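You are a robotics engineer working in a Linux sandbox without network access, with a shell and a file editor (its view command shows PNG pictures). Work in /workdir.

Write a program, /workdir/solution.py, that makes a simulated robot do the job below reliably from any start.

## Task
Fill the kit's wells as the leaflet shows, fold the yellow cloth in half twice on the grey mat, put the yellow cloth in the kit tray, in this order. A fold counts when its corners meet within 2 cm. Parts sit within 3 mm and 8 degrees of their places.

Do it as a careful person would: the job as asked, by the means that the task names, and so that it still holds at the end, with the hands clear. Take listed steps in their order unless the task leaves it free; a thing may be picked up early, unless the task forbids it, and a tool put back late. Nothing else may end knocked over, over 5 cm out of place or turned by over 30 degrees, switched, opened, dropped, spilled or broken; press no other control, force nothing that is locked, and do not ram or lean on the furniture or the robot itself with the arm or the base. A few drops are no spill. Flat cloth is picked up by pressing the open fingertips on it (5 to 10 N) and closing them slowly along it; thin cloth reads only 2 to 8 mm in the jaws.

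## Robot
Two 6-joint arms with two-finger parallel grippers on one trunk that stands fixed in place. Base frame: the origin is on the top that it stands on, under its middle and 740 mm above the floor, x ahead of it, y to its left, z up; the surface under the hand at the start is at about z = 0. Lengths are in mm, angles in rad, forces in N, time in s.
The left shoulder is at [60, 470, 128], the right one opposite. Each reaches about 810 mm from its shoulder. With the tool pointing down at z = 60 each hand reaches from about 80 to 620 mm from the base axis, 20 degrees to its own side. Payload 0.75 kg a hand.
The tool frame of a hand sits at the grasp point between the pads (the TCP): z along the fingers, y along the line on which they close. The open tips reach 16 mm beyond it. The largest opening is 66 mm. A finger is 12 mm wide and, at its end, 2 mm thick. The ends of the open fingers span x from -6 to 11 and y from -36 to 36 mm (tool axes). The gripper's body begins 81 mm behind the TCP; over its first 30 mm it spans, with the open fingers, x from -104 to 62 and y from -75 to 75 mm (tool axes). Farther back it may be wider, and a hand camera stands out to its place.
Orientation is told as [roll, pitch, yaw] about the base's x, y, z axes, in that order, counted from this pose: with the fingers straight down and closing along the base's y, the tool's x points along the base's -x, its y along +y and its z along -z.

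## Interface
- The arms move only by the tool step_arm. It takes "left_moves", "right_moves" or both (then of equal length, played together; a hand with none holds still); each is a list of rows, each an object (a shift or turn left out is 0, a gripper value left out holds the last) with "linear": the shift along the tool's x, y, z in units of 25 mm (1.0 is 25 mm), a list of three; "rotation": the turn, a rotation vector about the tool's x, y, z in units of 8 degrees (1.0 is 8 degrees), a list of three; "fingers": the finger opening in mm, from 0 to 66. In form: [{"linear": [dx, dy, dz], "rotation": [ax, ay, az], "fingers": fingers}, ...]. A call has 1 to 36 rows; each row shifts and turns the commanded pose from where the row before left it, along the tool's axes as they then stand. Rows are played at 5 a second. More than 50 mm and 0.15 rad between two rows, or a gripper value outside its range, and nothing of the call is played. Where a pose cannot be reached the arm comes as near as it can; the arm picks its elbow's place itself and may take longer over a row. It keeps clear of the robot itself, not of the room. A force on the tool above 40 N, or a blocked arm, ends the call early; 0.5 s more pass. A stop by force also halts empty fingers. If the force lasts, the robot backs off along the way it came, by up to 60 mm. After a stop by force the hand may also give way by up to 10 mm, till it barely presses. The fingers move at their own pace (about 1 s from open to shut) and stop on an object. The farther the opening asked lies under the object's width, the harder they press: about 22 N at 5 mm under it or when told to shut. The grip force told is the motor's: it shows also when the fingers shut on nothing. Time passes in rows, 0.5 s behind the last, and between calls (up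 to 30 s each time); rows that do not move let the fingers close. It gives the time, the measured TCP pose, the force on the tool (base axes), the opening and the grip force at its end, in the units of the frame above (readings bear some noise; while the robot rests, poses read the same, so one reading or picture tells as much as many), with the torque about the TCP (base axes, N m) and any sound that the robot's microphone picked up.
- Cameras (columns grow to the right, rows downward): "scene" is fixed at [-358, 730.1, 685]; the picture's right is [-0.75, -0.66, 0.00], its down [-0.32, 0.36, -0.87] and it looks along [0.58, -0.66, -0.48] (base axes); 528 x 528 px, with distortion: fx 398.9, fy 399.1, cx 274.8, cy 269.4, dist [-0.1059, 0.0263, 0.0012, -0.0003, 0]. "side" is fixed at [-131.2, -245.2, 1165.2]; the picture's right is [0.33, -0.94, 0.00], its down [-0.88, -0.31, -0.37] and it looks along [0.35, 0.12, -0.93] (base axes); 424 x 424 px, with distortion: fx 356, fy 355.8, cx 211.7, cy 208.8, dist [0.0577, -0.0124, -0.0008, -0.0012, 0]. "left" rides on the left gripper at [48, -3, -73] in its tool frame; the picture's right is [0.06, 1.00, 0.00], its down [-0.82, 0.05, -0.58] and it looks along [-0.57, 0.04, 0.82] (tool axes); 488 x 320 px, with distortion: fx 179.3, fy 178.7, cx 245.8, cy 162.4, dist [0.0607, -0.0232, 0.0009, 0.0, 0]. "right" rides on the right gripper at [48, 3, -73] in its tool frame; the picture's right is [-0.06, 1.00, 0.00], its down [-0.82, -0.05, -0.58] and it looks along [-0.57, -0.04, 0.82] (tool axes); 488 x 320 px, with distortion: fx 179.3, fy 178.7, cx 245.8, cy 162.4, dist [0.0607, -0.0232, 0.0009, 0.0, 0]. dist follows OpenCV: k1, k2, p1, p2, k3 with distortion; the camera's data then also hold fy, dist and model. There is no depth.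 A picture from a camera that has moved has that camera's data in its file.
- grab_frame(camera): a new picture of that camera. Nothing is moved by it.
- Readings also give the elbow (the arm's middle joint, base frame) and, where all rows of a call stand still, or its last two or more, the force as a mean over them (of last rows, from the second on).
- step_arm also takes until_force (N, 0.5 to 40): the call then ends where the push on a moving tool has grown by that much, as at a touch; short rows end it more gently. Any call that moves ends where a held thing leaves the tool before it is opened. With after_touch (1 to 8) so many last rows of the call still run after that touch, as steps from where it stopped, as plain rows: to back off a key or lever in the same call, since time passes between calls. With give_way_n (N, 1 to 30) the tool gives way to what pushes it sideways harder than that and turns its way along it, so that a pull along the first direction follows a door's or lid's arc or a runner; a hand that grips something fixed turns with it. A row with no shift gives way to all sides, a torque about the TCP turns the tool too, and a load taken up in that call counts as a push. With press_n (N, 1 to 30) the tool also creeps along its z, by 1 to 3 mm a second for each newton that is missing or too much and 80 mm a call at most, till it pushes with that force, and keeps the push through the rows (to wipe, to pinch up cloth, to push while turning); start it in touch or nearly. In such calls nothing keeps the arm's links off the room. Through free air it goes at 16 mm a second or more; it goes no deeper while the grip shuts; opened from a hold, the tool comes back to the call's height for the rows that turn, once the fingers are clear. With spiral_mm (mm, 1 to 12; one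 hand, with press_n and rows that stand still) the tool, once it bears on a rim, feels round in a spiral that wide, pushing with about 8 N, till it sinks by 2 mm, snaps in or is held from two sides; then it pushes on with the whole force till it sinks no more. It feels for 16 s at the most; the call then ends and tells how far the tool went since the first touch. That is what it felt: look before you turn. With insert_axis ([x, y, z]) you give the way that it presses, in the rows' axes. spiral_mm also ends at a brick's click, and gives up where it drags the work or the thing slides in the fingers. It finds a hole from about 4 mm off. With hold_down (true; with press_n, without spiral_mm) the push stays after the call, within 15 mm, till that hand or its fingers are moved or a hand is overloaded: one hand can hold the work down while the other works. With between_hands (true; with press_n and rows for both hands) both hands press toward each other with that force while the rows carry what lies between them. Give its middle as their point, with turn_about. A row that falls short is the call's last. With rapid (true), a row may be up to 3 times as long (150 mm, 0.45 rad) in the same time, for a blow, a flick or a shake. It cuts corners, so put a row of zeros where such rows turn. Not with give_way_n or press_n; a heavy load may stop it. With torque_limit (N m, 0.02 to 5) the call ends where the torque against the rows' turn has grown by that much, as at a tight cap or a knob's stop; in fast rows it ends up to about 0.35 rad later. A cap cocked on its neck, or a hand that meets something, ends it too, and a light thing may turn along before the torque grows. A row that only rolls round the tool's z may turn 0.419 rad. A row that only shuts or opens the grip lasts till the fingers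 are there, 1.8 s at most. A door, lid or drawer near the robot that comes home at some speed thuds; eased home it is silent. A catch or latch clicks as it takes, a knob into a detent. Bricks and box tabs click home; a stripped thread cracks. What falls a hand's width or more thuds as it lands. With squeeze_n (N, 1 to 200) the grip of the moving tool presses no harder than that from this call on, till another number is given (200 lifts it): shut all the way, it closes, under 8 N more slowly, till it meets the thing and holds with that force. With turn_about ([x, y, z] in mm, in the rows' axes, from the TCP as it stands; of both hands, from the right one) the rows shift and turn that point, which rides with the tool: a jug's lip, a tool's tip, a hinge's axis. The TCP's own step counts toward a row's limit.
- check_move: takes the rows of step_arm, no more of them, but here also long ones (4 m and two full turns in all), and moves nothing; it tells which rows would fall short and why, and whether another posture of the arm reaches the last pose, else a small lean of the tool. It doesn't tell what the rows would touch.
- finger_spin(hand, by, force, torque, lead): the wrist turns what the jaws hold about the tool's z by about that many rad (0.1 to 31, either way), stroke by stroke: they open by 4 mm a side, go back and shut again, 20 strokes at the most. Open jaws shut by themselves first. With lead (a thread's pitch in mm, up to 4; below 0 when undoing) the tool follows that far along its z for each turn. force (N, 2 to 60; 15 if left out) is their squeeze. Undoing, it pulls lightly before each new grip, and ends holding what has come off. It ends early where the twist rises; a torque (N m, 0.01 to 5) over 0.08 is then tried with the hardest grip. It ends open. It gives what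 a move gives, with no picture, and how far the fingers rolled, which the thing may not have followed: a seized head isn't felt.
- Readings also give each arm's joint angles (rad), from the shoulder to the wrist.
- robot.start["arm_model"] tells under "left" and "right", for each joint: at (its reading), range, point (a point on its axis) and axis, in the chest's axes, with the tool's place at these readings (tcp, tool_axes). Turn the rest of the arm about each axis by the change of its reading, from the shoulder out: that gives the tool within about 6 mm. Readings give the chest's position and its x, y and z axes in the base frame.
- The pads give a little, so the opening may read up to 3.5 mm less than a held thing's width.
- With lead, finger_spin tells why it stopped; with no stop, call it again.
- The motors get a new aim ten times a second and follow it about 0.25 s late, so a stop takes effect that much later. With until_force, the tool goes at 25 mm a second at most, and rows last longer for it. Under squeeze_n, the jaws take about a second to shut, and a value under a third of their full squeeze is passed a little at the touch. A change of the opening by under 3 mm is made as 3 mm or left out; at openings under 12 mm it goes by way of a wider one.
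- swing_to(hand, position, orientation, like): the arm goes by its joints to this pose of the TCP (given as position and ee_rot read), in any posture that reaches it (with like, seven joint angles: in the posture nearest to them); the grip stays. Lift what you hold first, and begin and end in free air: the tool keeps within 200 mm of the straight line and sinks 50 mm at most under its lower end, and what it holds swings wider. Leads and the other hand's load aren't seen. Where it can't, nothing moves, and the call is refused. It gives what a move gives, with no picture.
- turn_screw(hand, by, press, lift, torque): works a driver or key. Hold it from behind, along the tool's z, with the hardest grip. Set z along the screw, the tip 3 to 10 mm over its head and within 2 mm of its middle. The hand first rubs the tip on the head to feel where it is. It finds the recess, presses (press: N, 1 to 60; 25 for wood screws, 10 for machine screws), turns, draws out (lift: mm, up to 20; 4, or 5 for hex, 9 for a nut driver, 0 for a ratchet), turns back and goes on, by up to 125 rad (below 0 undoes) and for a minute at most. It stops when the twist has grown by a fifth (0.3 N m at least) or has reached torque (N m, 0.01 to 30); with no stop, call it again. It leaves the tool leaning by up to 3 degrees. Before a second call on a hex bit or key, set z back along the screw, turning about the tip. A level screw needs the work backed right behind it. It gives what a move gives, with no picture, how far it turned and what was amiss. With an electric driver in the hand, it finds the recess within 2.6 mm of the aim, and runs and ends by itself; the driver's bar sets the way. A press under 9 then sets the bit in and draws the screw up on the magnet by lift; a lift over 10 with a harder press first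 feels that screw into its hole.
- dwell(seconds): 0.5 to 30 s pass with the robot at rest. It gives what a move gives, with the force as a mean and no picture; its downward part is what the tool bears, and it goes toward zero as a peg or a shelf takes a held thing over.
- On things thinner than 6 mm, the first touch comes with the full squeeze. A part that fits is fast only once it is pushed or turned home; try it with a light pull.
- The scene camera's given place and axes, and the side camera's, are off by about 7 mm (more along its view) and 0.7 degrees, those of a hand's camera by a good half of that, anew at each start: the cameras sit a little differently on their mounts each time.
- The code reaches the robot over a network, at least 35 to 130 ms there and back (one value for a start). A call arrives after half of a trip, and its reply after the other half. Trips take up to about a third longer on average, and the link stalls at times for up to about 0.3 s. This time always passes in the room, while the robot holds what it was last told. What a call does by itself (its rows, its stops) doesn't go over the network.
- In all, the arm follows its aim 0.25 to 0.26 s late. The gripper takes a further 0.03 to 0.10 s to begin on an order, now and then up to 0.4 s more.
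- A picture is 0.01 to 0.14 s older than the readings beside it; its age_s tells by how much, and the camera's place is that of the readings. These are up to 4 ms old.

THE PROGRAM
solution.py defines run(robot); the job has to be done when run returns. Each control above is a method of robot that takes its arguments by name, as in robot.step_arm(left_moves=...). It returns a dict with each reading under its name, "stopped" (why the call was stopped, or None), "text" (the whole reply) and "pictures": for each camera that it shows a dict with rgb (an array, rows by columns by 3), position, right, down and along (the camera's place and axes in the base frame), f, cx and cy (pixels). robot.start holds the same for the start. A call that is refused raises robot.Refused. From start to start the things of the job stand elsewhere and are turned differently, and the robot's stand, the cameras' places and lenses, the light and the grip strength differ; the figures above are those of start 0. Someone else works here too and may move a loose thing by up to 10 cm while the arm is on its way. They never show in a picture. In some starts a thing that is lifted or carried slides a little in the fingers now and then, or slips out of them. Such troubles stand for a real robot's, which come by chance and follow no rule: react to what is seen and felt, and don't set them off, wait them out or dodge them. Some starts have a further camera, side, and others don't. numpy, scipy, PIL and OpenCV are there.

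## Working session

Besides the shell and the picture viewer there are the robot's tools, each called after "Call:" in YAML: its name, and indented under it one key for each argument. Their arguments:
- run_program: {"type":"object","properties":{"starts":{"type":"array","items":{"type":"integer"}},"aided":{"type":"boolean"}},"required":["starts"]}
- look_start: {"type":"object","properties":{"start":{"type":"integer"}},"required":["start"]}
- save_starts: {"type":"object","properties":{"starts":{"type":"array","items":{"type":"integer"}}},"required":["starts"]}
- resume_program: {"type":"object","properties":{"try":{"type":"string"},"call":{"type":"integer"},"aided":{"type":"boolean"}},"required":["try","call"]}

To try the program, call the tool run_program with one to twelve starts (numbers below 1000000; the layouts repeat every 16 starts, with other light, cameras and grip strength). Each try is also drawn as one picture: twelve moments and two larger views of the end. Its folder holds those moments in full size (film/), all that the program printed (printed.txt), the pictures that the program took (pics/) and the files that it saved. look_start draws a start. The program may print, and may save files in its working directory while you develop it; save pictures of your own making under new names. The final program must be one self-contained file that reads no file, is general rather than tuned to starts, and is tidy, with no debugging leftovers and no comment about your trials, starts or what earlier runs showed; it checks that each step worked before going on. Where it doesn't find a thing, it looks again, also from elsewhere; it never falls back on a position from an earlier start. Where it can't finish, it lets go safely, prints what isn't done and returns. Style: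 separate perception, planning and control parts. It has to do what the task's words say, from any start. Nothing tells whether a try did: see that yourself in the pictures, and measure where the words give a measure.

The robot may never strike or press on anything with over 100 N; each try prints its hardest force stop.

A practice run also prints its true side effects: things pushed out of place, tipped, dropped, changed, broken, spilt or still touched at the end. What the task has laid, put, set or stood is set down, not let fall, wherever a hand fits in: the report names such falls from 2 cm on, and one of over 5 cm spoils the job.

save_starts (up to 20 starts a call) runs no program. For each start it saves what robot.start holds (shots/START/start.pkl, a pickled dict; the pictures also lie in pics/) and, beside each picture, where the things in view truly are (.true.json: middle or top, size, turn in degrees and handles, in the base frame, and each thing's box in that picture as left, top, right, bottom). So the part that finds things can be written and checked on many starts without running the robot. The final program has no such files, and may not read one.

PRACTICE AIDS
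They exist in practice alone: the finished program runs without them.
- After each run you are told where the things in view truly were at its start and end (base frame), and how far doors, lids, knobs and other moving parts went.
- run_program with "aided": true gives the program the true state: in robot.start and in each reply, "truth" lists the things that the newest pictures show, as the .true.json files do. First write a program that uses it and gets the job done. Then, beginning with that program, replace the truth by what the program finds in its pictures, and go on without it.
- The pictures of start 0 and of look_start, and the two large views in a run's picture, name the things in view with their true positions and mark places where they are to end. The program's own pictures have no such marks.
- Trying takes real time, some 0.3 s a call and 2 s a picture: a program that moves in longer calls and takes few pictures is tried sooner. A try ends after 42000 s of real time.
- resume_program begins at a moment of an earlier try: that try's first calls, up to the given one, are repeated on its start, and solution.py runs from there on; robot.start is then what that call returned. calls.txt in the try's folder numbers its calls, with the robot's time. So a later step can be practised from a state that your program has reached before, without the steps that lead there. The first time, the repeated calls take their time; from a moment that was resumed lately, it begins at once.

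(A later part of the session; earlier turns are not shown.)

View /tmp/a.png

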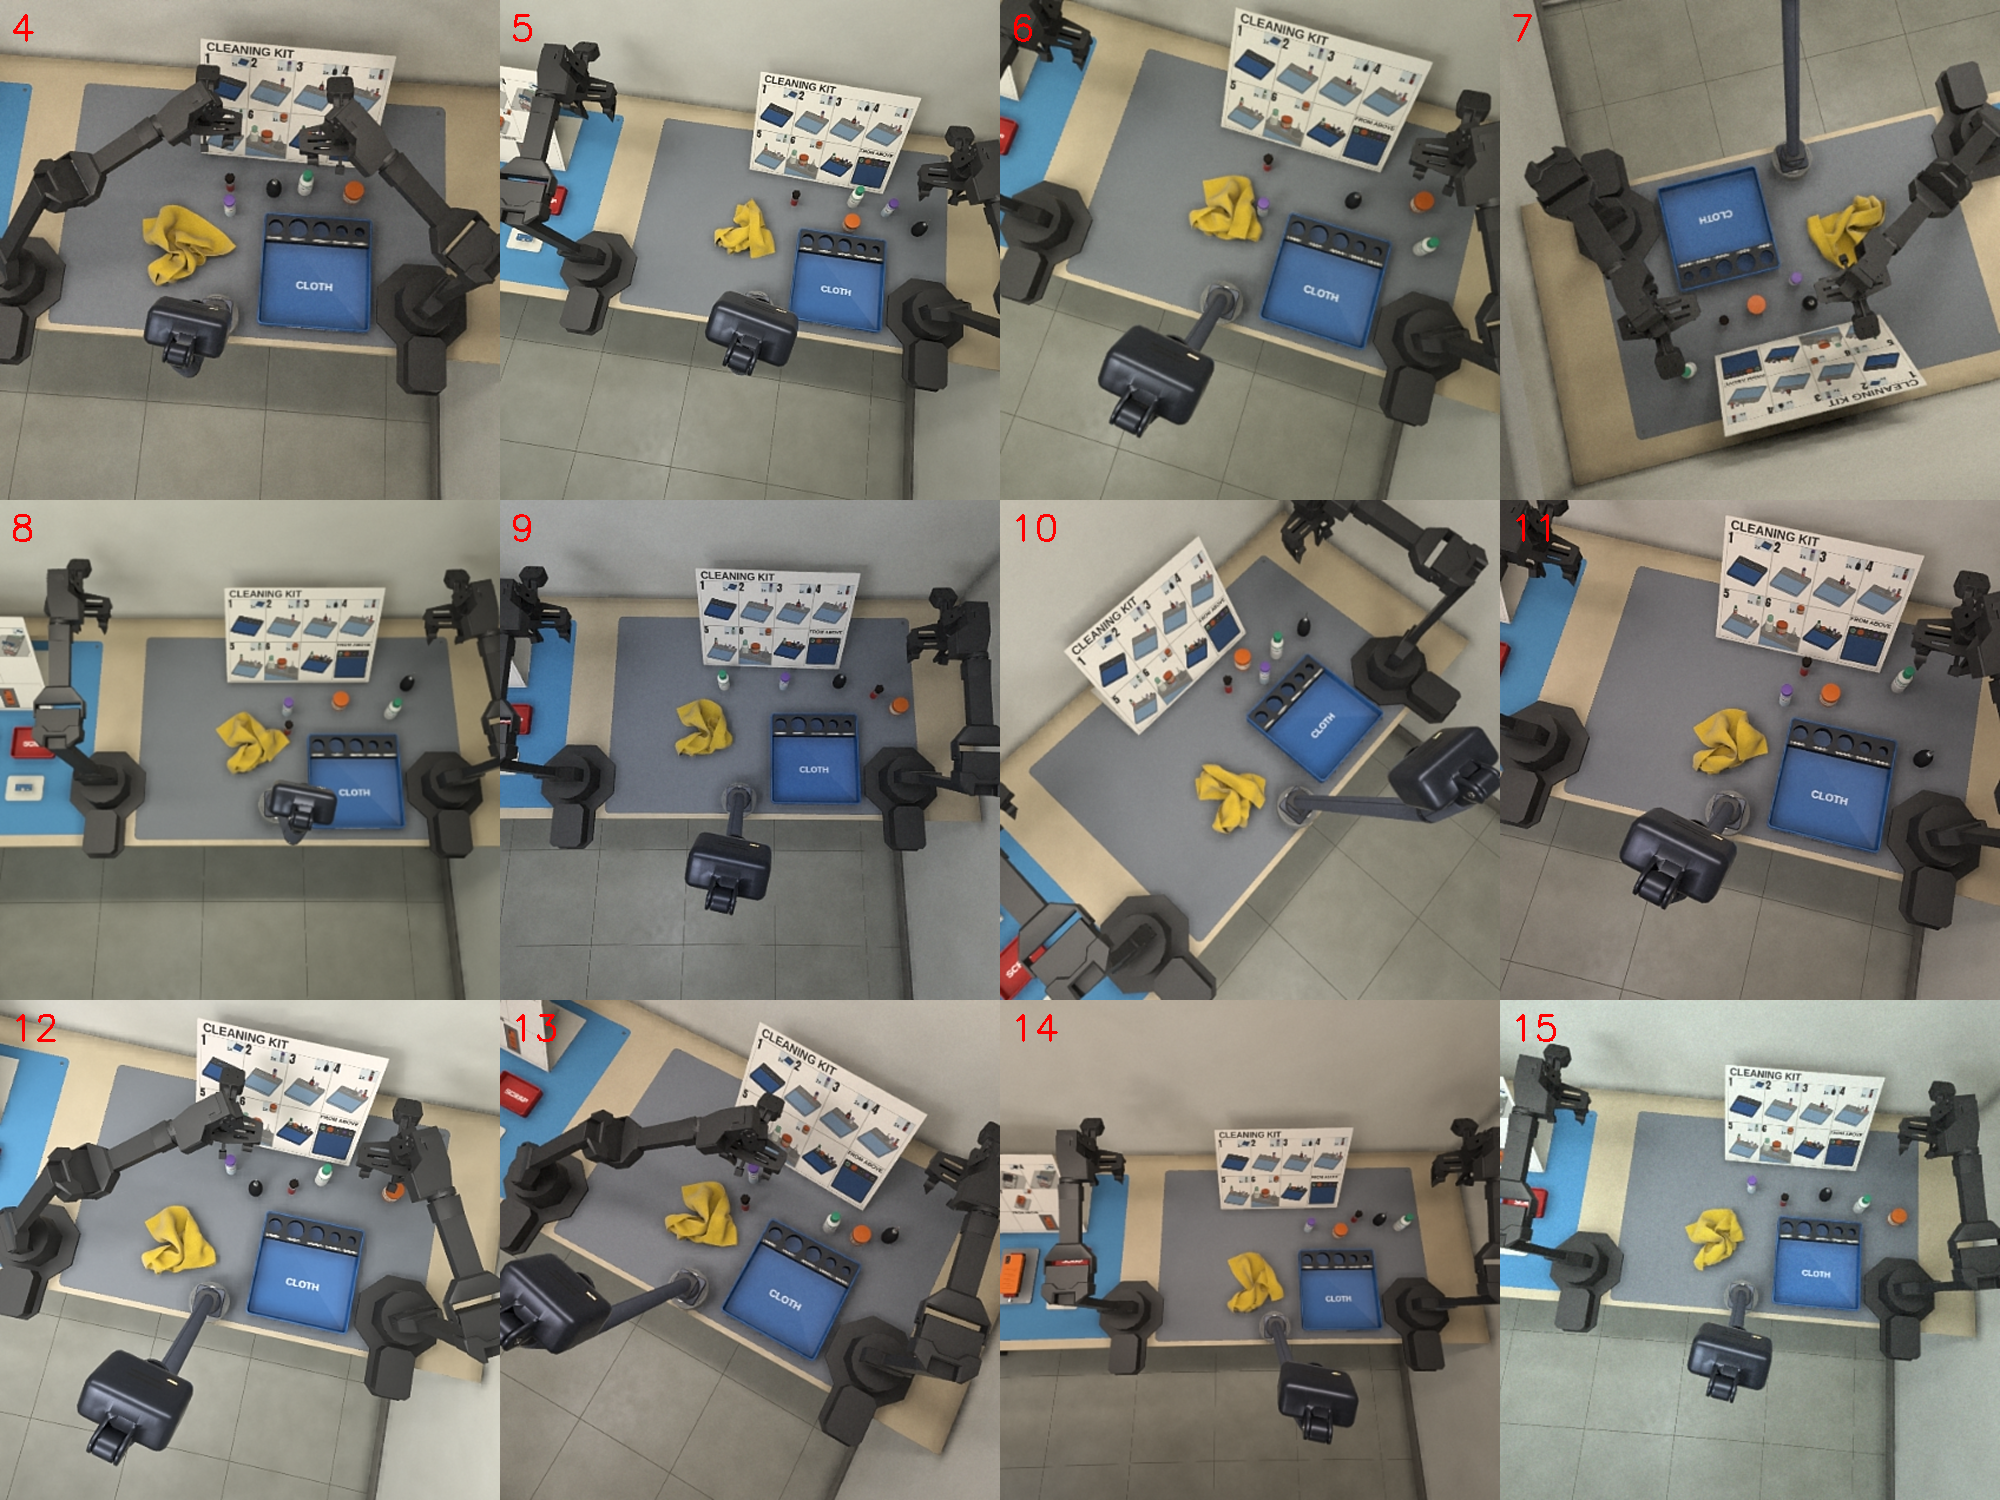

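View /tmp/b.png

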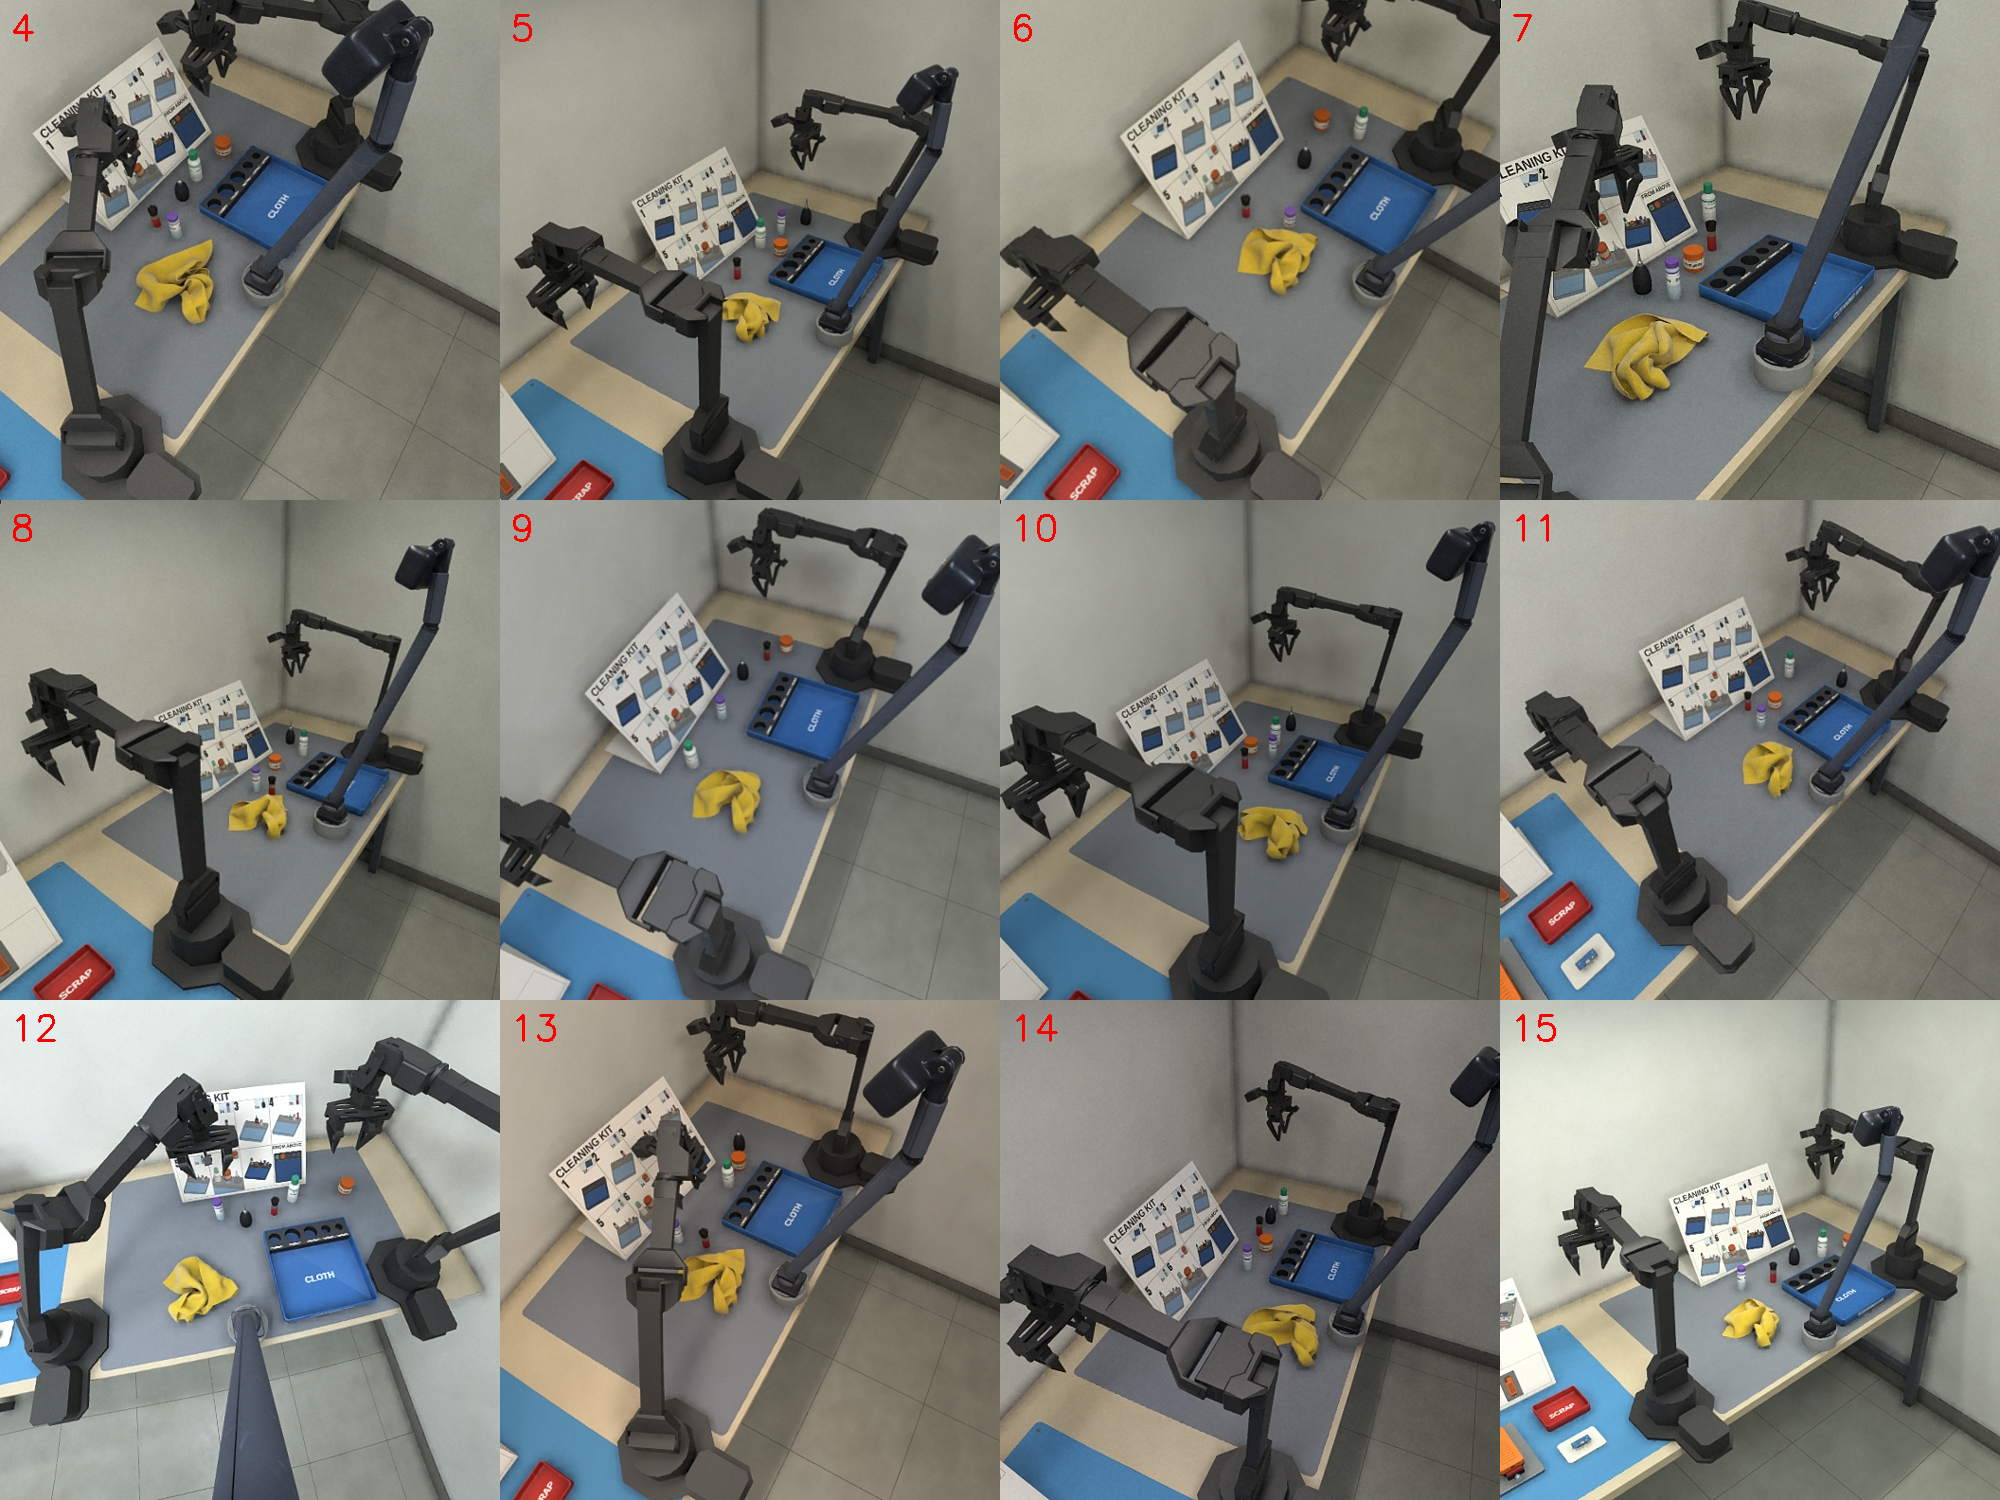

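Call:
save_starts:
  starts: [16,17,18,19,20,21,22,23,24,25,26,27,28,29,30,31,1000,5001,77002,999003]

```text
shots/16: start.pkl, pics/000_scene.true.json, pics/000_right.true.json, pics/000_left.true.json, pics/000_side.true.json
shots/17: start.pkl, pics/000_scene.true.json, pics/000_right.true.json, pics/000_left.true.json, pics/000_side.true.json
shots/18: start.pkl, pics/000_scene.true.json, pics/000_right.true.json, pics/000_left.true.json, pics/000_side.true.json
shots/19: start.pkl, pics/000_scene.true.json, pics/000_right.true.json, pics/000_left.true.json, pics/000_side.true.json
shots/20: start.pkl, pics/000_scene.true.json, pics/000_right.true.json, pics/000_left.true.json, pics/000_side.true.json
shots/21: start.pkl, pics/000_scene.true.json, pics/000_right.true.json, pics/000_left.true.json, pics/000_side.true.json
shots/22: start.pkl, pics/000_scene.true.json, pics/000_right.true.json, pics/000_left.true.json, pics/000_side.true.json
shots/23: start.pkl, pics/000_scene.true.json, pics/000_right.true.json, pics/000_left.true.json, pics/000_side.true.json
shots/24: start.pkl, pics/000_scene.true.json, pics/000_right.true.json, pics/000_left.true.json, pics/000_side.true.json
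shots/25: start.pkl, pics/000_scene.true.json, pics/000_right.true.json, pics/000_left.true.json, pics/000_side.true.json
shots/26: start.pkl, pics/000_scene.true.json, pics/000_right.true.json, pics/000_left.true.json, pics/000_side.true.json
shots/27: start.pkl, pics/000_scene.true.json, pics/000_right.true.json, pics/000_left.true.json, pics/000_side.true.json
shots/28: start.pkl, pics/000_scene.true.json, pics/000_right.true.json, pics/000_left.true.json, pics/000_side.true.json
shots/29: start.pkl, pics/000_scene.true.json, pics/000_right.true.json, pics/000_left.true.json, pics/000_side.true.json
shots/30: start.pkl, pics/000_scene.true.json, pics/000_right.true.json, pics/000_left.true.json, pics/000_side.true.json
shots/31: start.pkl, pics/000_scene.true.json, pics/000_right.true.json, pics/000_left.true.json, pics/000_side.true.json
shots/1000: start.pkl, pics/000_scene.true.json, pics/000_right.true.json, pics/000_left.true.json, pics/000_side.true.json
shots/5001: start.pkl, pics/000_scene.true.json, pics/000_right.true.json, pics/000_left.true.json, pics/000_side.true.json
shots/77002: start.pkl, pics/000_scene.true.json, pics/000_right.true.json, pics/000_left.true.json, pics/000_side.true.json
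shots/999003: start.pkl, pics/000_scene.true.json, pics/000_right.true.json, pics/000_left.true.json, pics/000_side.true.json
```

```bash
cd /workdir; python3 -c "
import pickle, numpy as np, cv2, json, os
for s in list(range(32))+[1000,5001,77002,999003]:
    d=pickle.load(open(f'shots/{s}/start.pkl','rb'))
    T={}
    for c in d['pictures']:
        for t in json.load(open(f'shots/{s}/pics/000_{c}.true.json'))['things']:
            T[t['name']+('T' if 'top' in t else '')+('2' if t['name']=='leaflet' and t['centre'][1]>500 else '')]=t
    if s<16:
      print(s,[int(v) for v in d['left_position']],[int(v) for v in d['right_position']],[(n.split()[0],[int(v) for v in T[n]['centre'][:2]]) for n in ['swab tube','air blower','dust brush','spray bottle','putty jar'] if n in T])
      print('   ',[([int(v) for v in T[n].get('centre',T[n].get('top'))[:2]],T[n]['yaw']) for n in ['kit tray','leaflet','grey matT'] if n in T], T['yellow cloth']['centre'],T['yellow cloth']['lies_open'],T['yellow cloth']['own_corners'])
    else: print(s,list(d['pictures']),d['pictures']['scene']['position'],d['pictures']['scene']['rgb'].shape,d['pictures']['left']['f'],d['pictures']['left']['rgb'].shape,T['yellow cloth']['centre'],T['swab tube']['centre'],T['kit tray']['centre'])
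print(set(T))
"
```

```text
0 [396, 471, 294] [313, -277, 301] [('swab', [387, -113]), ('air', [360, -43]), ('dust', [282, -16]), ('spray', [383, -176]), ('putty', [234, -447])]
    [([125, -220], -90.0), ([526, -70], -90.0), ([272, -70], -90.0)] [123.0, 81.0, 19.0] 0.34 [[64.0, 159.0, 2.0], [108.0, 85.0, 1.0], [104.0, -70.0, 18.0], [218.0, 158.0, 1.0]]
1 [394, 471, 202] [290, -302, 332] [('swab', [222, -388]), ('air', [341, -320]), ('dust', [396, -107]), ('spray', [253, -461]), ('putty', [422, -440])]
    [([125, -220], -90.0), ([526, -70], -90.0), ([272, -70], -90.0)] [159.0, 97.0, 20.0] 0.26 [[88.0, 152.0, 15.0], [149.0, 95.0, 1.0], [111.0, 55.0, 19.0], [198.0, 194.0, 2.0]]
2 [395, 470, 280] [335, -461, 286] [('swab', [318, -190]), ('air', [322, -406]), ('dust', [314, -60]), ('spray', [508, -360]), ('putty', [343, -321])]
    [([125, -220], -90.0), ([272, -70], -90.0)] [225.0, 87.0, 22.0] 0.26 [[141.0, 137.0, 5.0], [207.0, 84.0, 1.0], [187.0, 32.0, 9.0], [271.0, 189.0, 1.0]]
3 [396, 471, 294] [289, -302, 301] [('swab', [306, 11]), ('air', [336, -263]), ('dust', [398, -360]), ('spray', [311, -344]), ('putty', [416, -433])]
    [([125, -220], -90.0), ([527, -95], -91.0), ([272, -70], -90.0)] [233.0, 100.0, 22.0] 0.24 [[152.0, 150.0, 5.0], [220.0, 94.0, 1.0], [197.0, 60.0, 22.0], [280.0, 206.0, 1.0]]
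4 [349, 47, 211] [272, -225, 323] [('swab', [264, -8]), ('air', [323, -110]), ('dust', [325, -4]), ('spray', [334, -186]), ('putty', [325, -302])]
    [([125, -220], -90.0), ([500, -136], -92.0), ([272, -70], -90.0)] [151.0, 102.0, 20.0] 0.31 [[68.0, 150.0, 6.0], [132.0, 86.0, 1.0], [170.0, -30.0, 27.0], [228.0, 200.0, 1.0]]
5 [395, 471, 256] [297, -388, 264] [('swab', [354, -346]), ('air', [310, -440]), ('dust', [347, -68]), ('spray', [374, -245]), ('putty', [298, -242])]
    [([125, -220], -90.0), ([524, -128], -93.0), ([272, -70], -90.0)] [220.0, 62.0, 23.0] 0.23 [[167.0, 145.0, 7.0], [204.0, 58.0, 1.0], [152.0, 38.0, 1.0], [315.0, 104.0, 1.0]]
6 [394, 468, 202] [322, -337, 310] [('swab', [247, -26]), ('air', [333, -232]), ('dust', [361, -5]), ('spray', [268, -422]), ('putty', [376, -393])]
    [([125, -220], -90.0), ([526, -70], -90.0), ([272, -70], -90.0)] [208.0, 52.0, 21.0] 0.26 [[151.0, 126.0, 6.0], [201.0, 50.0, 1.0], [159.0, 36.0, 39.0], [279.0, 141.0, 1.0]]
7 [350, 24, 209] [326, -359, 304] [('swab', [296, -68]), ('air', [362, -46]), ('dust', [352, -259]), ('spray', [447, -370]), ('putty', [334, -174])]
    [([125, -220], -90.0), ([526, -93], -90.0), ([272, -70], -90.0)] [201.0, 108.0, 19.0] 0.31 [[154.0, 202.0, 27.0], [191.0, 116.0, 1.0], [152.0, 33.0, 15.0], [283.0, 182.0, 1.0]]
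8 [396, 471, 290] [363, -404, 298] [('swab', [286, -36]), ('air', [366, -389]), ('dust', [224, -36]), ('spray', [278, -337]), ('putty', [311, -190])]
    [([75, -220], -90.0), ([476, -70], -90.0), ([222, -70], -90.0)] [176.0, 66.0, 20.0] 0.26 [[96.0, 117.0, 1.0], [166.0, 70.0, 1.0], [130.0, 17.0, 16.0], [233.0, 173.0, 1.0]]
9 [395, 468, 232] [343, -464, 239] [('swab', [353, -131]), ('air', [362, -301]), ('dust', [324, -407]), ('spray', [355, 51]), ('putty', [282, -473])]
    [([125, -220], -90.0), ([511, -96], -92.0), ([272, -70], -90.0)] [197.0, 106.0, 20.0] 0.25 [[131.0, 180.0, 4.0], [184.0, 104.0, 1.0], [154.0, 90.0, 33.0], [279.0, 196.0, 1.0]]
10 [395, 468, 262] [369, -434, 268] [('swab', [300, -216]), ('air', [318, -405]), ('dust', [353, -128]), ('spray', [329, -300]), ('putty', [378, -214])]
    [([125, -220], -90.0), ([533, -81], -90.0), ([272, -70], -90.0)] [139.0, 89.0, 23.0] 0.23 [[79.0, 157.0, 14.0], [120.0, 85.0, 1.0], [68.0, 62.0, 7.0], [245.0, 115.0, 1.0]]
11 [394, 470, 202] [314, -327, 327] [('swab', [303, -67]), ('air', [231, -413]), ('dust', [389, -97]), ('spray', [405, -331]), ('putty', [335, -170])]
    [([125, -220], -90.0), ([526, -70], -90.0), ([272, -70], -90.0)] [151.0, 38.0, 21.0] 0.23 [[81.0, 98.0, 5.0], [137.0, 35.0, 1.0], [122.0, 3.0, 45.0], [184.0, 134.0, 1.0]]
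12 [350, 34, 210] [335, -321, 238] [('swab', [353, 23]), ('air', [311, -51]), ('dust', [331, -145]), ('spray', [376, -217]), ('putty', [376, -402])]
    [([125, -220], -90.0), ([528, -72], -91.0), ([272, -70], -90.0)] [113.0, 116.0, 20.0] 0.27 [[45.0, 178.0, 4.0], [105.0, 121.0, 1.0], [67.0, 81.0, 35.0], [168.0, 216.0, 1.0]]
13 [287, -10, 210] [406, -413, 246] [('swab', [338, 3]), ('air', [360, -377]), ('dust', [259, -16]), ('spray', [315, -234]), ('putty', [324, -312])]
    [([125, -220], -90.0), ([507, -87], -94.0), ([272, -70], -90.0)] [169.0, 60.0, 20.0] 0.26 [[102.0, 128.0, 1.0], [162.0, 65.0, 1.0], [119.0, 28.0, 29.0], [228.0, 160.0, 1.0]]
14 [396, 470, 293] [373, -469, 300] [('swab', [343, -132]), ('air', [367, -382]), ('dust', [375, -299]), ('spray', [348, -453]), ('putty', [326, -239])]
    [([125, -220], -90.0), ([272, -70], -90.0)] [129.0, 65.0, 21.0] 0.3 [[45.0, 128.0, 8.0], [110.0, 61.0, 1.0], [87.0, 5.0, 12.0], [231.0, 154.0, 1.0]]
15 [395, 468, 267] [380, -409, 274] [('swab', [346, -3]), ('air', [340, -234]), ('dust', [308, -105]), ('spray', [312, -342]), ('putty', [285, -454])]
    [([125, -220], -90.0), ([532, -119], -90.0), ([272, -70], -90.0)] [165.0, 88.0, 22.0] 0.26 [[72.0, 122.0, 11.0], [151.0, 91.0, 1.0], [164.0, 44.0, 38.0], [205.0, 194.0, 1.0]]
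16 ['scene', 'right', 'left', 'side'] [439.4 812.5 695.2] (528, 528, 3) 179.3 (320, 488, 3) [123.0, 81.0, 19.0] [387.0, -113.0, 42.0] [125.0, -220.0, 15.0]
17 ['scene', 'right', 'left', 'side'] [-373.5  949.3 1030.9] (528, 528, 3) 179.3 (320, 488, 3) [159.0, 97.0, 20.0] [222.0, -388.0, 42.0] [125.0, -220.0, 15.0]
18 ['scene', 'right', 'left', 'side'] [-575.4 1065.3 1414.7] (528, 528, 3) 179.3 (320, 488, 3) [225.0, 87.0, 22.0] [318.0, -190.0, 42.0] [125.0, -220.0, 15.0]
19 ['scene', 'right', 'left', 'side'] [-394.4  769.6 1183.9] (528, 528, 3) 179.3 (320, 488, 3) [233.0, 100.0, 22.0] [306.0, 11.0, 42.0] [125.0, -220.0, 15.0]
20 ['scene', 'right', 'left', 'side'] [-347.6  549.4  798.9] (528, 528, 3) 179.3 (320, 488, 3) [151.0, 102.0, 20.0] [264.0, -8.0, 42.0] [125.0, -220.0, 15.0]
21 ['scene', 'right', 'left', 'side'] [-349.9  729.5  692.8] (528, 528, 3) 179.3 (320, 488, 3) [220.0, 62.0, 23.0] [354.0, -346.0, 42.0] [125.0, -220.0, 15.0]
22 ['scene', 'right', 'left', 'side'] [-382.9  738.2 1215.8] (528, 528, 3) 179.3 (320, 488, 3) [208.0, 52.0, 21.0] [247.0, -26.0, 42.0] [125.0, -220.0, 15.0]
23 ['scene', 'right', 'left', 'side'] [-314.9  691.2 1283.6] (528, 528, 3) 179.3 (320, 488, 3) [201.0, 108.0, 19.0] [296.0, -68.0, 42.0] [125.0, -220.0, 15.0]
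24 ['scene', 'right', 'left', 'side'] [-601.1  933.5  902.3] (528, 528, 3) 179.3 (320, 488, 3) [176.0, 66.0, 20.0] [286.0, -36.0, 42.0] [75.0, -220.0, 15.0]
25 ['scene', 'right', 'left', 'side'] [-58.5 555.9 959.7] (528, 528, 3) 179.3 (320, 488, 3) [197.0, 106.0, 20.0] [353.0, -131.0, 42.0] [125.0, -220.0, 15.0]
26 ['scene', 'right', 'left', 'side'] [-260.9  596.7  912.7] (528, 528, 3) 179.3 (320, 488, 3) [139.0, 89.0, 23.0] [300.0, -216.0, 42.0] [125.0, -220.0, 15.0]
27 ['scene', 'right', 'left', 'side'] [-266.1  612.4 1286.7] (528, 528, 3) 179.3 (320, 488, 3) [151.0, 38.0, 21.0] [303.0, -67.0, 42.0] [125.0, -220.0, 15.0]
28 ['scene', 'right', 'left', 'side'] [-284.9  524.6  870.5] (528, 528, 3) 179.3 (320, 488, 3) [113.0, 116.0, 20.0] [353.0, 23.0, 42.0] [125.0, -220.0, 15.0]
29 ['scene', 'right', 'left', 'side'] [-307.2  841.6 1174.4] (528, 528, 3) 179.3 (320, 488, 3) [169.0, 60.0, 20.0] [338.0, 3.0, 42.0] [125.0, -220.0, 15.0]
30 ['scene', 'right', 'left', 'side'] [-142.   681.1  910. ] (528, 528, 3) 179.3 (320, 488, 3) [129.0, 65.0, 21.0] [343.0, -132.0, 42.0] [125.0, -220.0, 15.0]
31 ['scene', 'right', 'left', 'side'] [-312.3  717.6  749.6] (528, 528, 3) 179.3 (320, 488, 3) [165.0, 88.0, 22.0] [346.0, -3.0, 42.0] [125.0, -220.0, 15.0]
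1000 ['scene', 'right', 'left', 'side'] [-256.4  593.6  944.2] (528, 528, 3) 179.3 (320, 488, 3) [176.0, 66.0, 20.0] [286.0, -36.0, 42.0] [75.0, -220.0, 15.0]
5001 ['scene', 'right', 'left', 'side'] [-325.3  799.3 1198.9] (528, 528, 3) 179.3 (320, 488, 3) [197.0, 106.0, 20.0] [353.0, -131.0, 42.0] [125.0, -220.0, 15.0]
77002 ['scene', 'right', 'left', 'side'] [-320.8  627.1  841.1] (528, 528, 3) 179.3 (320, 488, 3) [139.0, 89.0, 23.0] [300.0, -216.0, 42.0] [125.0, -220.0, 15.0]
999003 ['scene', 'right', 'left', 'side'] [-424.3  593.3 1285.2] (528, 528, 3) 179.3 (320, 488, 3) [151.0, 38.0, 21.0] [303.0, -67.0, 42.0] [125.0, -220.0, 15.0]
{'spray bottle', 'parts board', 'new charging board', 'dust brush', 'yellow cloth', 'leaflet', 'air blower', 'kit tray', 'swab tube', 'putty jar', 'leaflet2', 'kit trayT', 'scrap tray', 'grey matT'}
```

```bash
cd /workdir; pip list 2>/dev/null | head -50; which gcc g++ cc clang; cat > solution.py <<'EOF'
import numpy as np, time, pickle, os
def run(robot):
    print(os.getcwd(), [a for a in dir(robot) if not a.startswith('_')])
    print(robot.start.keys())
    t=time.time()
    r=robot.step_arm(right_moves=[{"linear":[1,0,0]}]*4)
    print(time.time()-t, r.keys(), type(r['pictures']), list(r['pictures'].keys())); print(r['text'])
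    for i in range(3):
        t=time.time()
        r=robot.step_arm(right_moves=[{"linear":[0,0,0]}]*2)
        print(time.time()-t, r['time'], r['right_position'], r['right_ee_rot'],r['right_wrist_force'])
    for d in [0.04,0.04,0.04,0.04,-0.04,-0.04,-0.04,-0.04]:
        t=time.time()
        r=robot.step_arm(right_moves=[{"linear":[0,d,0]}])
        print(time.time()-t, r['time'], r['right_position'], r['right_ee_rot'],r['right_wrist_force'])
    for d in [0.08,0.08,0.08,0.08,-0.08,-0.08,-0.08,-0.08]:
        t=time.time()
        r=robot.step_arm(right_moves=[{"linear":[0,0,d]}])
        print(time.time()-t, r['time'], r['right_position'], r['right_ee_rot'],r['right_wrist_force'])
    t=time.time()
    r=robot.grab_frame(camera='right')
    print(time.time()-t, r.keys(), r['text'])
    print(r.get('truth'))
    t=time.time()
    r=robot.check_move(right_moves=[{"linear":[0,20,0]},{"linear":[0,10,0]}])
    print(time.time()-t, r)
    t=time.time()
    r=robot.swing_to(hand='left',position=[120,100,200],orientation=[0,0,0])
    print(time.time()-t, r['text'])
    r=robot.grab_frame(camera='left')
    t=time.time()
    r=robot.swing_to(hand='right',position=[250,-200,150],orientation=[0,-0.6,0])
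    print(time.time()-t, r['text'])
    r=robot.grab_frame(camera='right')
    t=time.time()
    r=robot.dwell(seconds=10)
    print(time.time()-t, r['text'])
EOF
```

```text
which: no gcc in (/usr/local/sbin:/usr/local/bin:/usr/sbin:/usr/bin:/sbin:/bin)
which: no g++ in (/usr/local/sbin:/usr/local/bin:/usr/sbin:/usr/bin:/sbin:/bin)
which: no cc in (/usr/local/sbin:/usr/local/bin:/usr/sbin:/usr/bin:/sbin:/bin)
which: no clang in (/usr/local/sbin:/usr/local/bin:/usr/sbin:/usr/bin:/sbin:/bin)
```

Call:
run_program:
  starts: [1]
  aided: true

```text
start 1: the program ran to its end; ended at 32 s after 27 calls; force stops 0; side effects: none; picture: runs/003_start1/film.png
truly, at the start (base frame, mm): swab tube middle [222.0, -388.0, 42.0], turned 154.0 degrees; air blower middle [341.0, -320.0, 49.0], turned 7.0 degrees; dust brush middle [396.0, -107.0, 35.0], turned -61.0 degrees; spray bottle middle [253.0, -461.0, 51.0], turned 87.0 degrees; putty jar middle [422.0, -440.0, 23.0], turned -50.0 degrees; yellow cloth middle [159.0, 97.0, 20.0], its own corners [[88.0, 152.0, 15.0], [149.0, 95.0, 1.0], [111.0, 55.0, 19.0], [198.0, 194.0, 2.0]], 26% lying open; grey mat top [272.0, -70.0, 0.0], turned -90.0 degrees; kit tray top [93.0, -220.0, 4.0], turned -90.0 degrees; scrap tray middle [237.0, 685.0, 12.0], turned -90.0 degrees; kit tray middle [125.0, -220.0, 15.0], turned -90.0 degrees; leaflet middle [526.0, -70.0, 133.0], turned -90.0 degrees; leaflet middle [436.0, 860.0, 133.0], turned -90.0 degrees; parts board middle [107.0, 700.0, 7.0], turned -90.0 degrees
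truly, at the end (base frame, mm): swab tube middle [222.0, -388.0, 42.0], turned 154.0 degrees; air blower middle [341.0, -320.0, 49.0], turned 7.0 degrees; dust brush middle [396.0, -107.0, 35.0], turned -61.0 degrees; spray bottle middle [253.0, -461.0, 51.0], turned 87.0 degrees; putty jar middle [422.0, -440.0, 23.0], turned -50.0 degrees; yellow cloth middle [159.0, 97.0, 20.0], its own corners [[88.0, 152.0, 15.0], [149.0, 95.0, 1.0], [111.0, 55.0, 19.0], [198.0, 194.0, 2.0]], 26% lying open; grey mat top [272.0, -70.0, 0.0], turned -90.0 degrees; kit tray top [93.0, -220.0, 4.0], turned -90.0 degrees; kit tray middle [125.0, -220.0, 15.0], turned -90.0 degrees; leaflet middle [526.0, -70.0, 133.0], turned -90.0 degrees
, 'size': [420.0, 193.0, 265.0], 'yaw': -90.0, 'tilt': 0, 'foot_top_z': [0.0, 265.0]}, {'name': 'parts board', 'centre': [107.0, 700.0, 7.0], 'size': [100.0, 70.0, 13.0], 'yaw': -90.0, 'tilt': 0, 'foot_top_z': [0.0, 13.0]}], 'pictures': {}}
4.453989505767822 time: 19.2
left_position: [121.2, 104.1, 193.4]
left_ee_rot: [0.023, 0.002, -0.002]
left_wrist_force: [-0.2, 6.6, -2.0]
left_wrist_torque: [-0.02, -0.01, -0.05]
left_finger_gap: 66.0
left_gripper_force: 0.0
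left_joint angles: [1.405, 0.058, 0.0, 1.616, -0.002, 1.489, 1.403]
left_elbow: [73.2, 394.0, 424.0]
right_position: [188.3, -302.7, 331.7]
right_ee_rot: [-0.016, 0.011, 0.003]
right_wrist_force: [-1.7, -1.3, -4.1]
right_wrist_torque: [0.08, -0.04, -0.05]
right_finger_gap: 66.0
right_gripper_force: 0.0
right_joint angles: [0.918, -0.415, 0.0, 1.63, 0.0, 1.946, 0.913]
right_elbow: [19.9, -523.1, 427.1]
chest position: [0.1, -0.0, 128.0]
chest axes: [[1.0, 0.0, 0.0], [0.0, 1.0, 0.0], [0.0, 0.0, 1.0]]
2.8772623538970947 time: 21.0
left_position: [121.1, 103.7, 193.3]
left_ee_rot: [0.021, 0.002, 0.0]
left_wrist_force: [-0.9, 5.8, -2.0]
left_wrist_torque: [0.03, -0.02, -0.08]
left_finger_gap: 66.0
left_gripper_force: 0.1
left_joint angles: [1.407, 0.059, 0.0, 1.614, -0.002, 1.489, 1.407]
left_elbow: [73.2, 394.0, 424.0]
right_position: [250.5, -202.3, 148.8]
right_ee_rot: [-0.005, -0.59, -0.002]
right_wrist_force: [0.7, 0.1, 2.8]
right_wrist_torque: [-0.08, 0.08, -0.01]
right_finger_gap: 66.0
right_gripper_force: 0.1
right_joint angles: [1.283, -0.18, 0.0, 2.159, -0.651, 1.082, 1.578]
right_elbow: [60.9, -464.9, 434.0]
chest position: [0.1, -0.0, 128.0]
chest axes: [[1.0, 0.0, 0.0], [0.0, 1.0, 0.0], [0.0, 0.0, 1.0]]
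17.359679460525513 time: 31.6
left_position: [120.8, 102.7, 193.9]
left_ee_rot: [0.019, 0.002, 0.0]
left_wrist_force: [0.1, 2.9, -0.4]
left_mean force: [-0.07, 4.89, -1.46]
left_wrist_torque: [0.03, -0.03, -0.04]
left_finger_gap: 66.0
left_gripper_force: 0.0
left_joint angles: [1.408, 0.061, 0.0, 1.611, -0.002, 1.489, 1.407]
left_elbow: [72.8, 393.0, 424.0]
right_position: [250.4, -202.3, 146.8]
right_ee_rot: [-0.009, -0.59, 0.004]
right_wrist_force: [-0.1, -0.7, 2.0]
right_mean force: [0.76, -0.27, 2.34]
right_wrist_torque: [-0.11, 0.06, -0.01]
right_finger_gap: 66.0
right_gripper_force: 0.0
right_joint angles: [1.285, -0.176, 0.0, 2.162, -0.653, 1.079, 1.58]
right_elbow: [61.9, -464.0, 434.1]
chest position: [0.1, -0.0, 128.0]
chest axes: [[1.0, 0.0, 0.0], [0.0, 1.0, 0.0], [0.0, 0.0, 1.0]]
```

```bash
cd /workdir; ls -R runs | head -60; cut -c1-330 runs/003_start1/printed.txt | grep -v '^\(left\|right\|chest\)_\? \?' | head -60; cat runs/003_start1/calls.txt | head -40
```

```text
runs:
003_start1

runs/003_start1:
calls.txt
film
film.png
pics
printed.txt
solution.py

runs/003_start1/film:
00_0s.png
01_5s.png
02_5s.png
03_10s.png
04_10s.png
05_16s.png
06_16s.png
07_21s.png
08_21s.png
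09_32s.png
10_32s.png
11_32s.png

runs/003_start1/pics:
000_left.json
000_left.png
000_right.json
000_right.png
000_scene.json
000_scene.png
000_side.json
000_side.png
024_right.json
024_right.png
027_left.json
027_left.png
030_right.json
030_right.png
/workdir/runs/003_start1 ['Refused', 'start']
dict_keys(['stopped', 'text', 'time', 'left_position', 'left_ee_rot', 'left_wrist_force', 'left_wrist_torque', 'left_finger_gap', 'left_gripper_force', 'left_joint angles', 'left_elbow', 'right_position', 'right_ee_rot', 'right_wrist_force', 'right_wrist_torque', 'right_finger_gap', 'right_gripper_force', 'right_joint angles', '
2.7135121822357178 dict_keys(['stopped', 'text', 'time', 'left_position', 'left_ee_rot', 'left_wrist_force', 'left_wrist_torque', 'left_finger_gap', 'left_gripper_force', 'left_joint angles', 'left_elbow', 'right_position', 'right_ee_rot', 'right_wrist_force', 'right_wrist_torque', 'right_finger_gap', 'right_gripper_force', 'rig
time: 1.4
1.5922935009002686 2.4 [191.7, -300.9, 334.9] [-0.01, 0.007, 0.001] [3.8, 3.4, 4.5]
1.8380765914916992 3.3 [191.6, -300.9, 334.8] [-0.01, 0.009, 0.001] [3.2, 2.0, 3.4]
1.8649866580963135 4.3 [191.6, -301.0, 334.7] [-0.01, 0.009, 0.001] [4.5, 2.7, 3.5]
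1.4769189357757568 5.1 [191.2, -300.6, 334.8] [-0.01, 0.009, 0.0] [2.6, 1.8, 2.9]
2.023469924926758 5.8 [190.9, -300.5, 334.7] [-0.01, 0.009, 0.0] [2.0, 0.2, 0.9]
1.3980000019073486 6.6 [190.6, -299.9, 334.8] [-0.01, 0.007, 0.0] [2.9, 0.7, 3.5]
1.4790451526641846 7.4 [190.2, -299.0, 334.8] [-0.009, 0.007, 0.0] [0.9, 0.3, 0.9]
1.4943983554840088 8.2 [190.2, -299.0, 334.7] [-0.009, 0.007, 0.0] [3.2, 0.5, 4.0]
1.3260655403137207 8.9 [190.2, -299.0, 334.6] [-0.009, 0.007, 0.0] [3.0, 3.5, 4.4]
1.4510040283203125 9.7 [189.8, -299.7, 333.4] [-0.012, 0.009, 0.0] [2.5, 4.4, 4.0]
1.5334155559539795 10.5 [189.8, -299.8, 333.3] [-0.012, 0.009, 0.0] [2.8, 3.7, 4.7]
2.1924378871917725 11.3 [189.2, -300.7, 332.2] [-0.014, 0.01, 0.003] [0.9, 4.7, 3.8]
1.459794521331787 12.0 [189.3, -300.6, 330.2] [-0.014, 0.009, 0.003] [2.0, 3.6, 4.8]
1.4513659477233887 12.8 [189.4, -300.3, 328.3] [-0.014, 0.009, 0.003] [1.7, 3.7, 3.7]
1.3456315994262695 13.6 [189.3, -300.5, 325.8] [-0.014, 0.01, 0.003] [1.1, 4.3, 4.7]
1.3645539283752441 14.4 [189.0, -300.9, 325.7] [-0.016, 0.01, 0.003] [0.7, 1.5, 0.6]
1.6306884288787842 15.1 [188.4, -301.8, 326.1] [-0.021, 0.016, 0.004] [-0.8, 0.5, -4.7]
1.3182599544525146 15.9 [188.3, -302.3, 328.6] [-0.019, 0.014, 0.004] [-1.2, -0.7, -4.4]
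2.0502207279205322 16.7 [188.3, -302.6, 330.9] [-0.016, 0.011, 0.003] [-1.0, -1.9, -5.1]
1.0311481952667236 dict_keys(['stopped', 'text', 'taken', 'truth', 'pictures']) taken
[{'name': 'swab tube', 'centre': [222.0, -388.0, 42.0], 'size': [27.0, 27.0, 84.0], 'yaw': 154.0, 'tilt': 0, 'foot_top_z': [0.0, 84.0]}, {'name': 'air blower', 'centre': [341.0, -320.0, 49.0], 'size': [38.0, 38.0, 98.0], 'yaw': 7.0, 'tilt': 0, 'foot_top_z': [0.0, 98.0]}, {'name': 'dust brush', 'centre': [396.0, -107.0, 35.0], 's
0.4348752498626709 {'stopped': None, 'text': 'right hand would fall short: row 1, 2 (row 1: joint 5 at its end (1 is at the shoulder); short by 244.0 mm and 0.0 rad; no clear posture reaches the last pose from here)', 'right hand would fall short': 'row 1, 2 (row 1: joint 5 at its end (1 is at the shoulder); short by 244.0 mm an
4.453989505767822 time: 19.2
2.8772623538970947 time: 21.0
17.359679460525513 time: 31.6
1 1.4 s step_arm
2 2.4 s step_arm
3 3.3 s step_arm
4 4.3 s step_arm
5 5.1 s step_arm
6 5.8 s step_arm
7 6.6 s step_arm
8 7.4 s step_arm
9 8.2 s step_arm
10 8.9 s step_arm
11 9.7 s step_arm
12 10.5 s step_arm
13 11.3 s step_arm
14 12.0 s step_arm
15 12.8 s step_arm
16 13.6 s step_arm
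17 14.4 s step_arm
18 15.1 s step_arm
19 15.9 s step_arm
20 16.7 s step_arm
21 16.7 s grab_frame
22 16.8 s check_move
23 19.2 s swing_to
24 19.2 s grab_frame
25 21.0 s swing_to
26 21.0 s grab_frame
27 31.6 s dwell
```

```bash
cd /workdir; python3 -c "
import cv2,numpy as np
ims=[cv2.resize(cv2.imread(f'runs/003_start1/pics/{n}.png'),None,fx=2,fy=2,interpolation=cv2.INTER_CUBIC) for n in ['024_right','027_left','030_right']]
cv2.imwrite('/tmp/a.png',np.vstack(ims))
"; grep -n "dict_keys" runs/003_start1/printed.txt | head -2 | cut -c 300-900
```

```text
r_force', 'right_joint angles', 'right_elbow', 'chest position', 'chest axes', 'truth', 'pictures', 'arm_model'])
gap', 'right_gripper_force', 'right_joint angles', 'right_elbow', "right joints allow a turn about the tool's z of", 'chest position', 'chest axes', 'truth', 'pictures']) <class 'dict'> []
```

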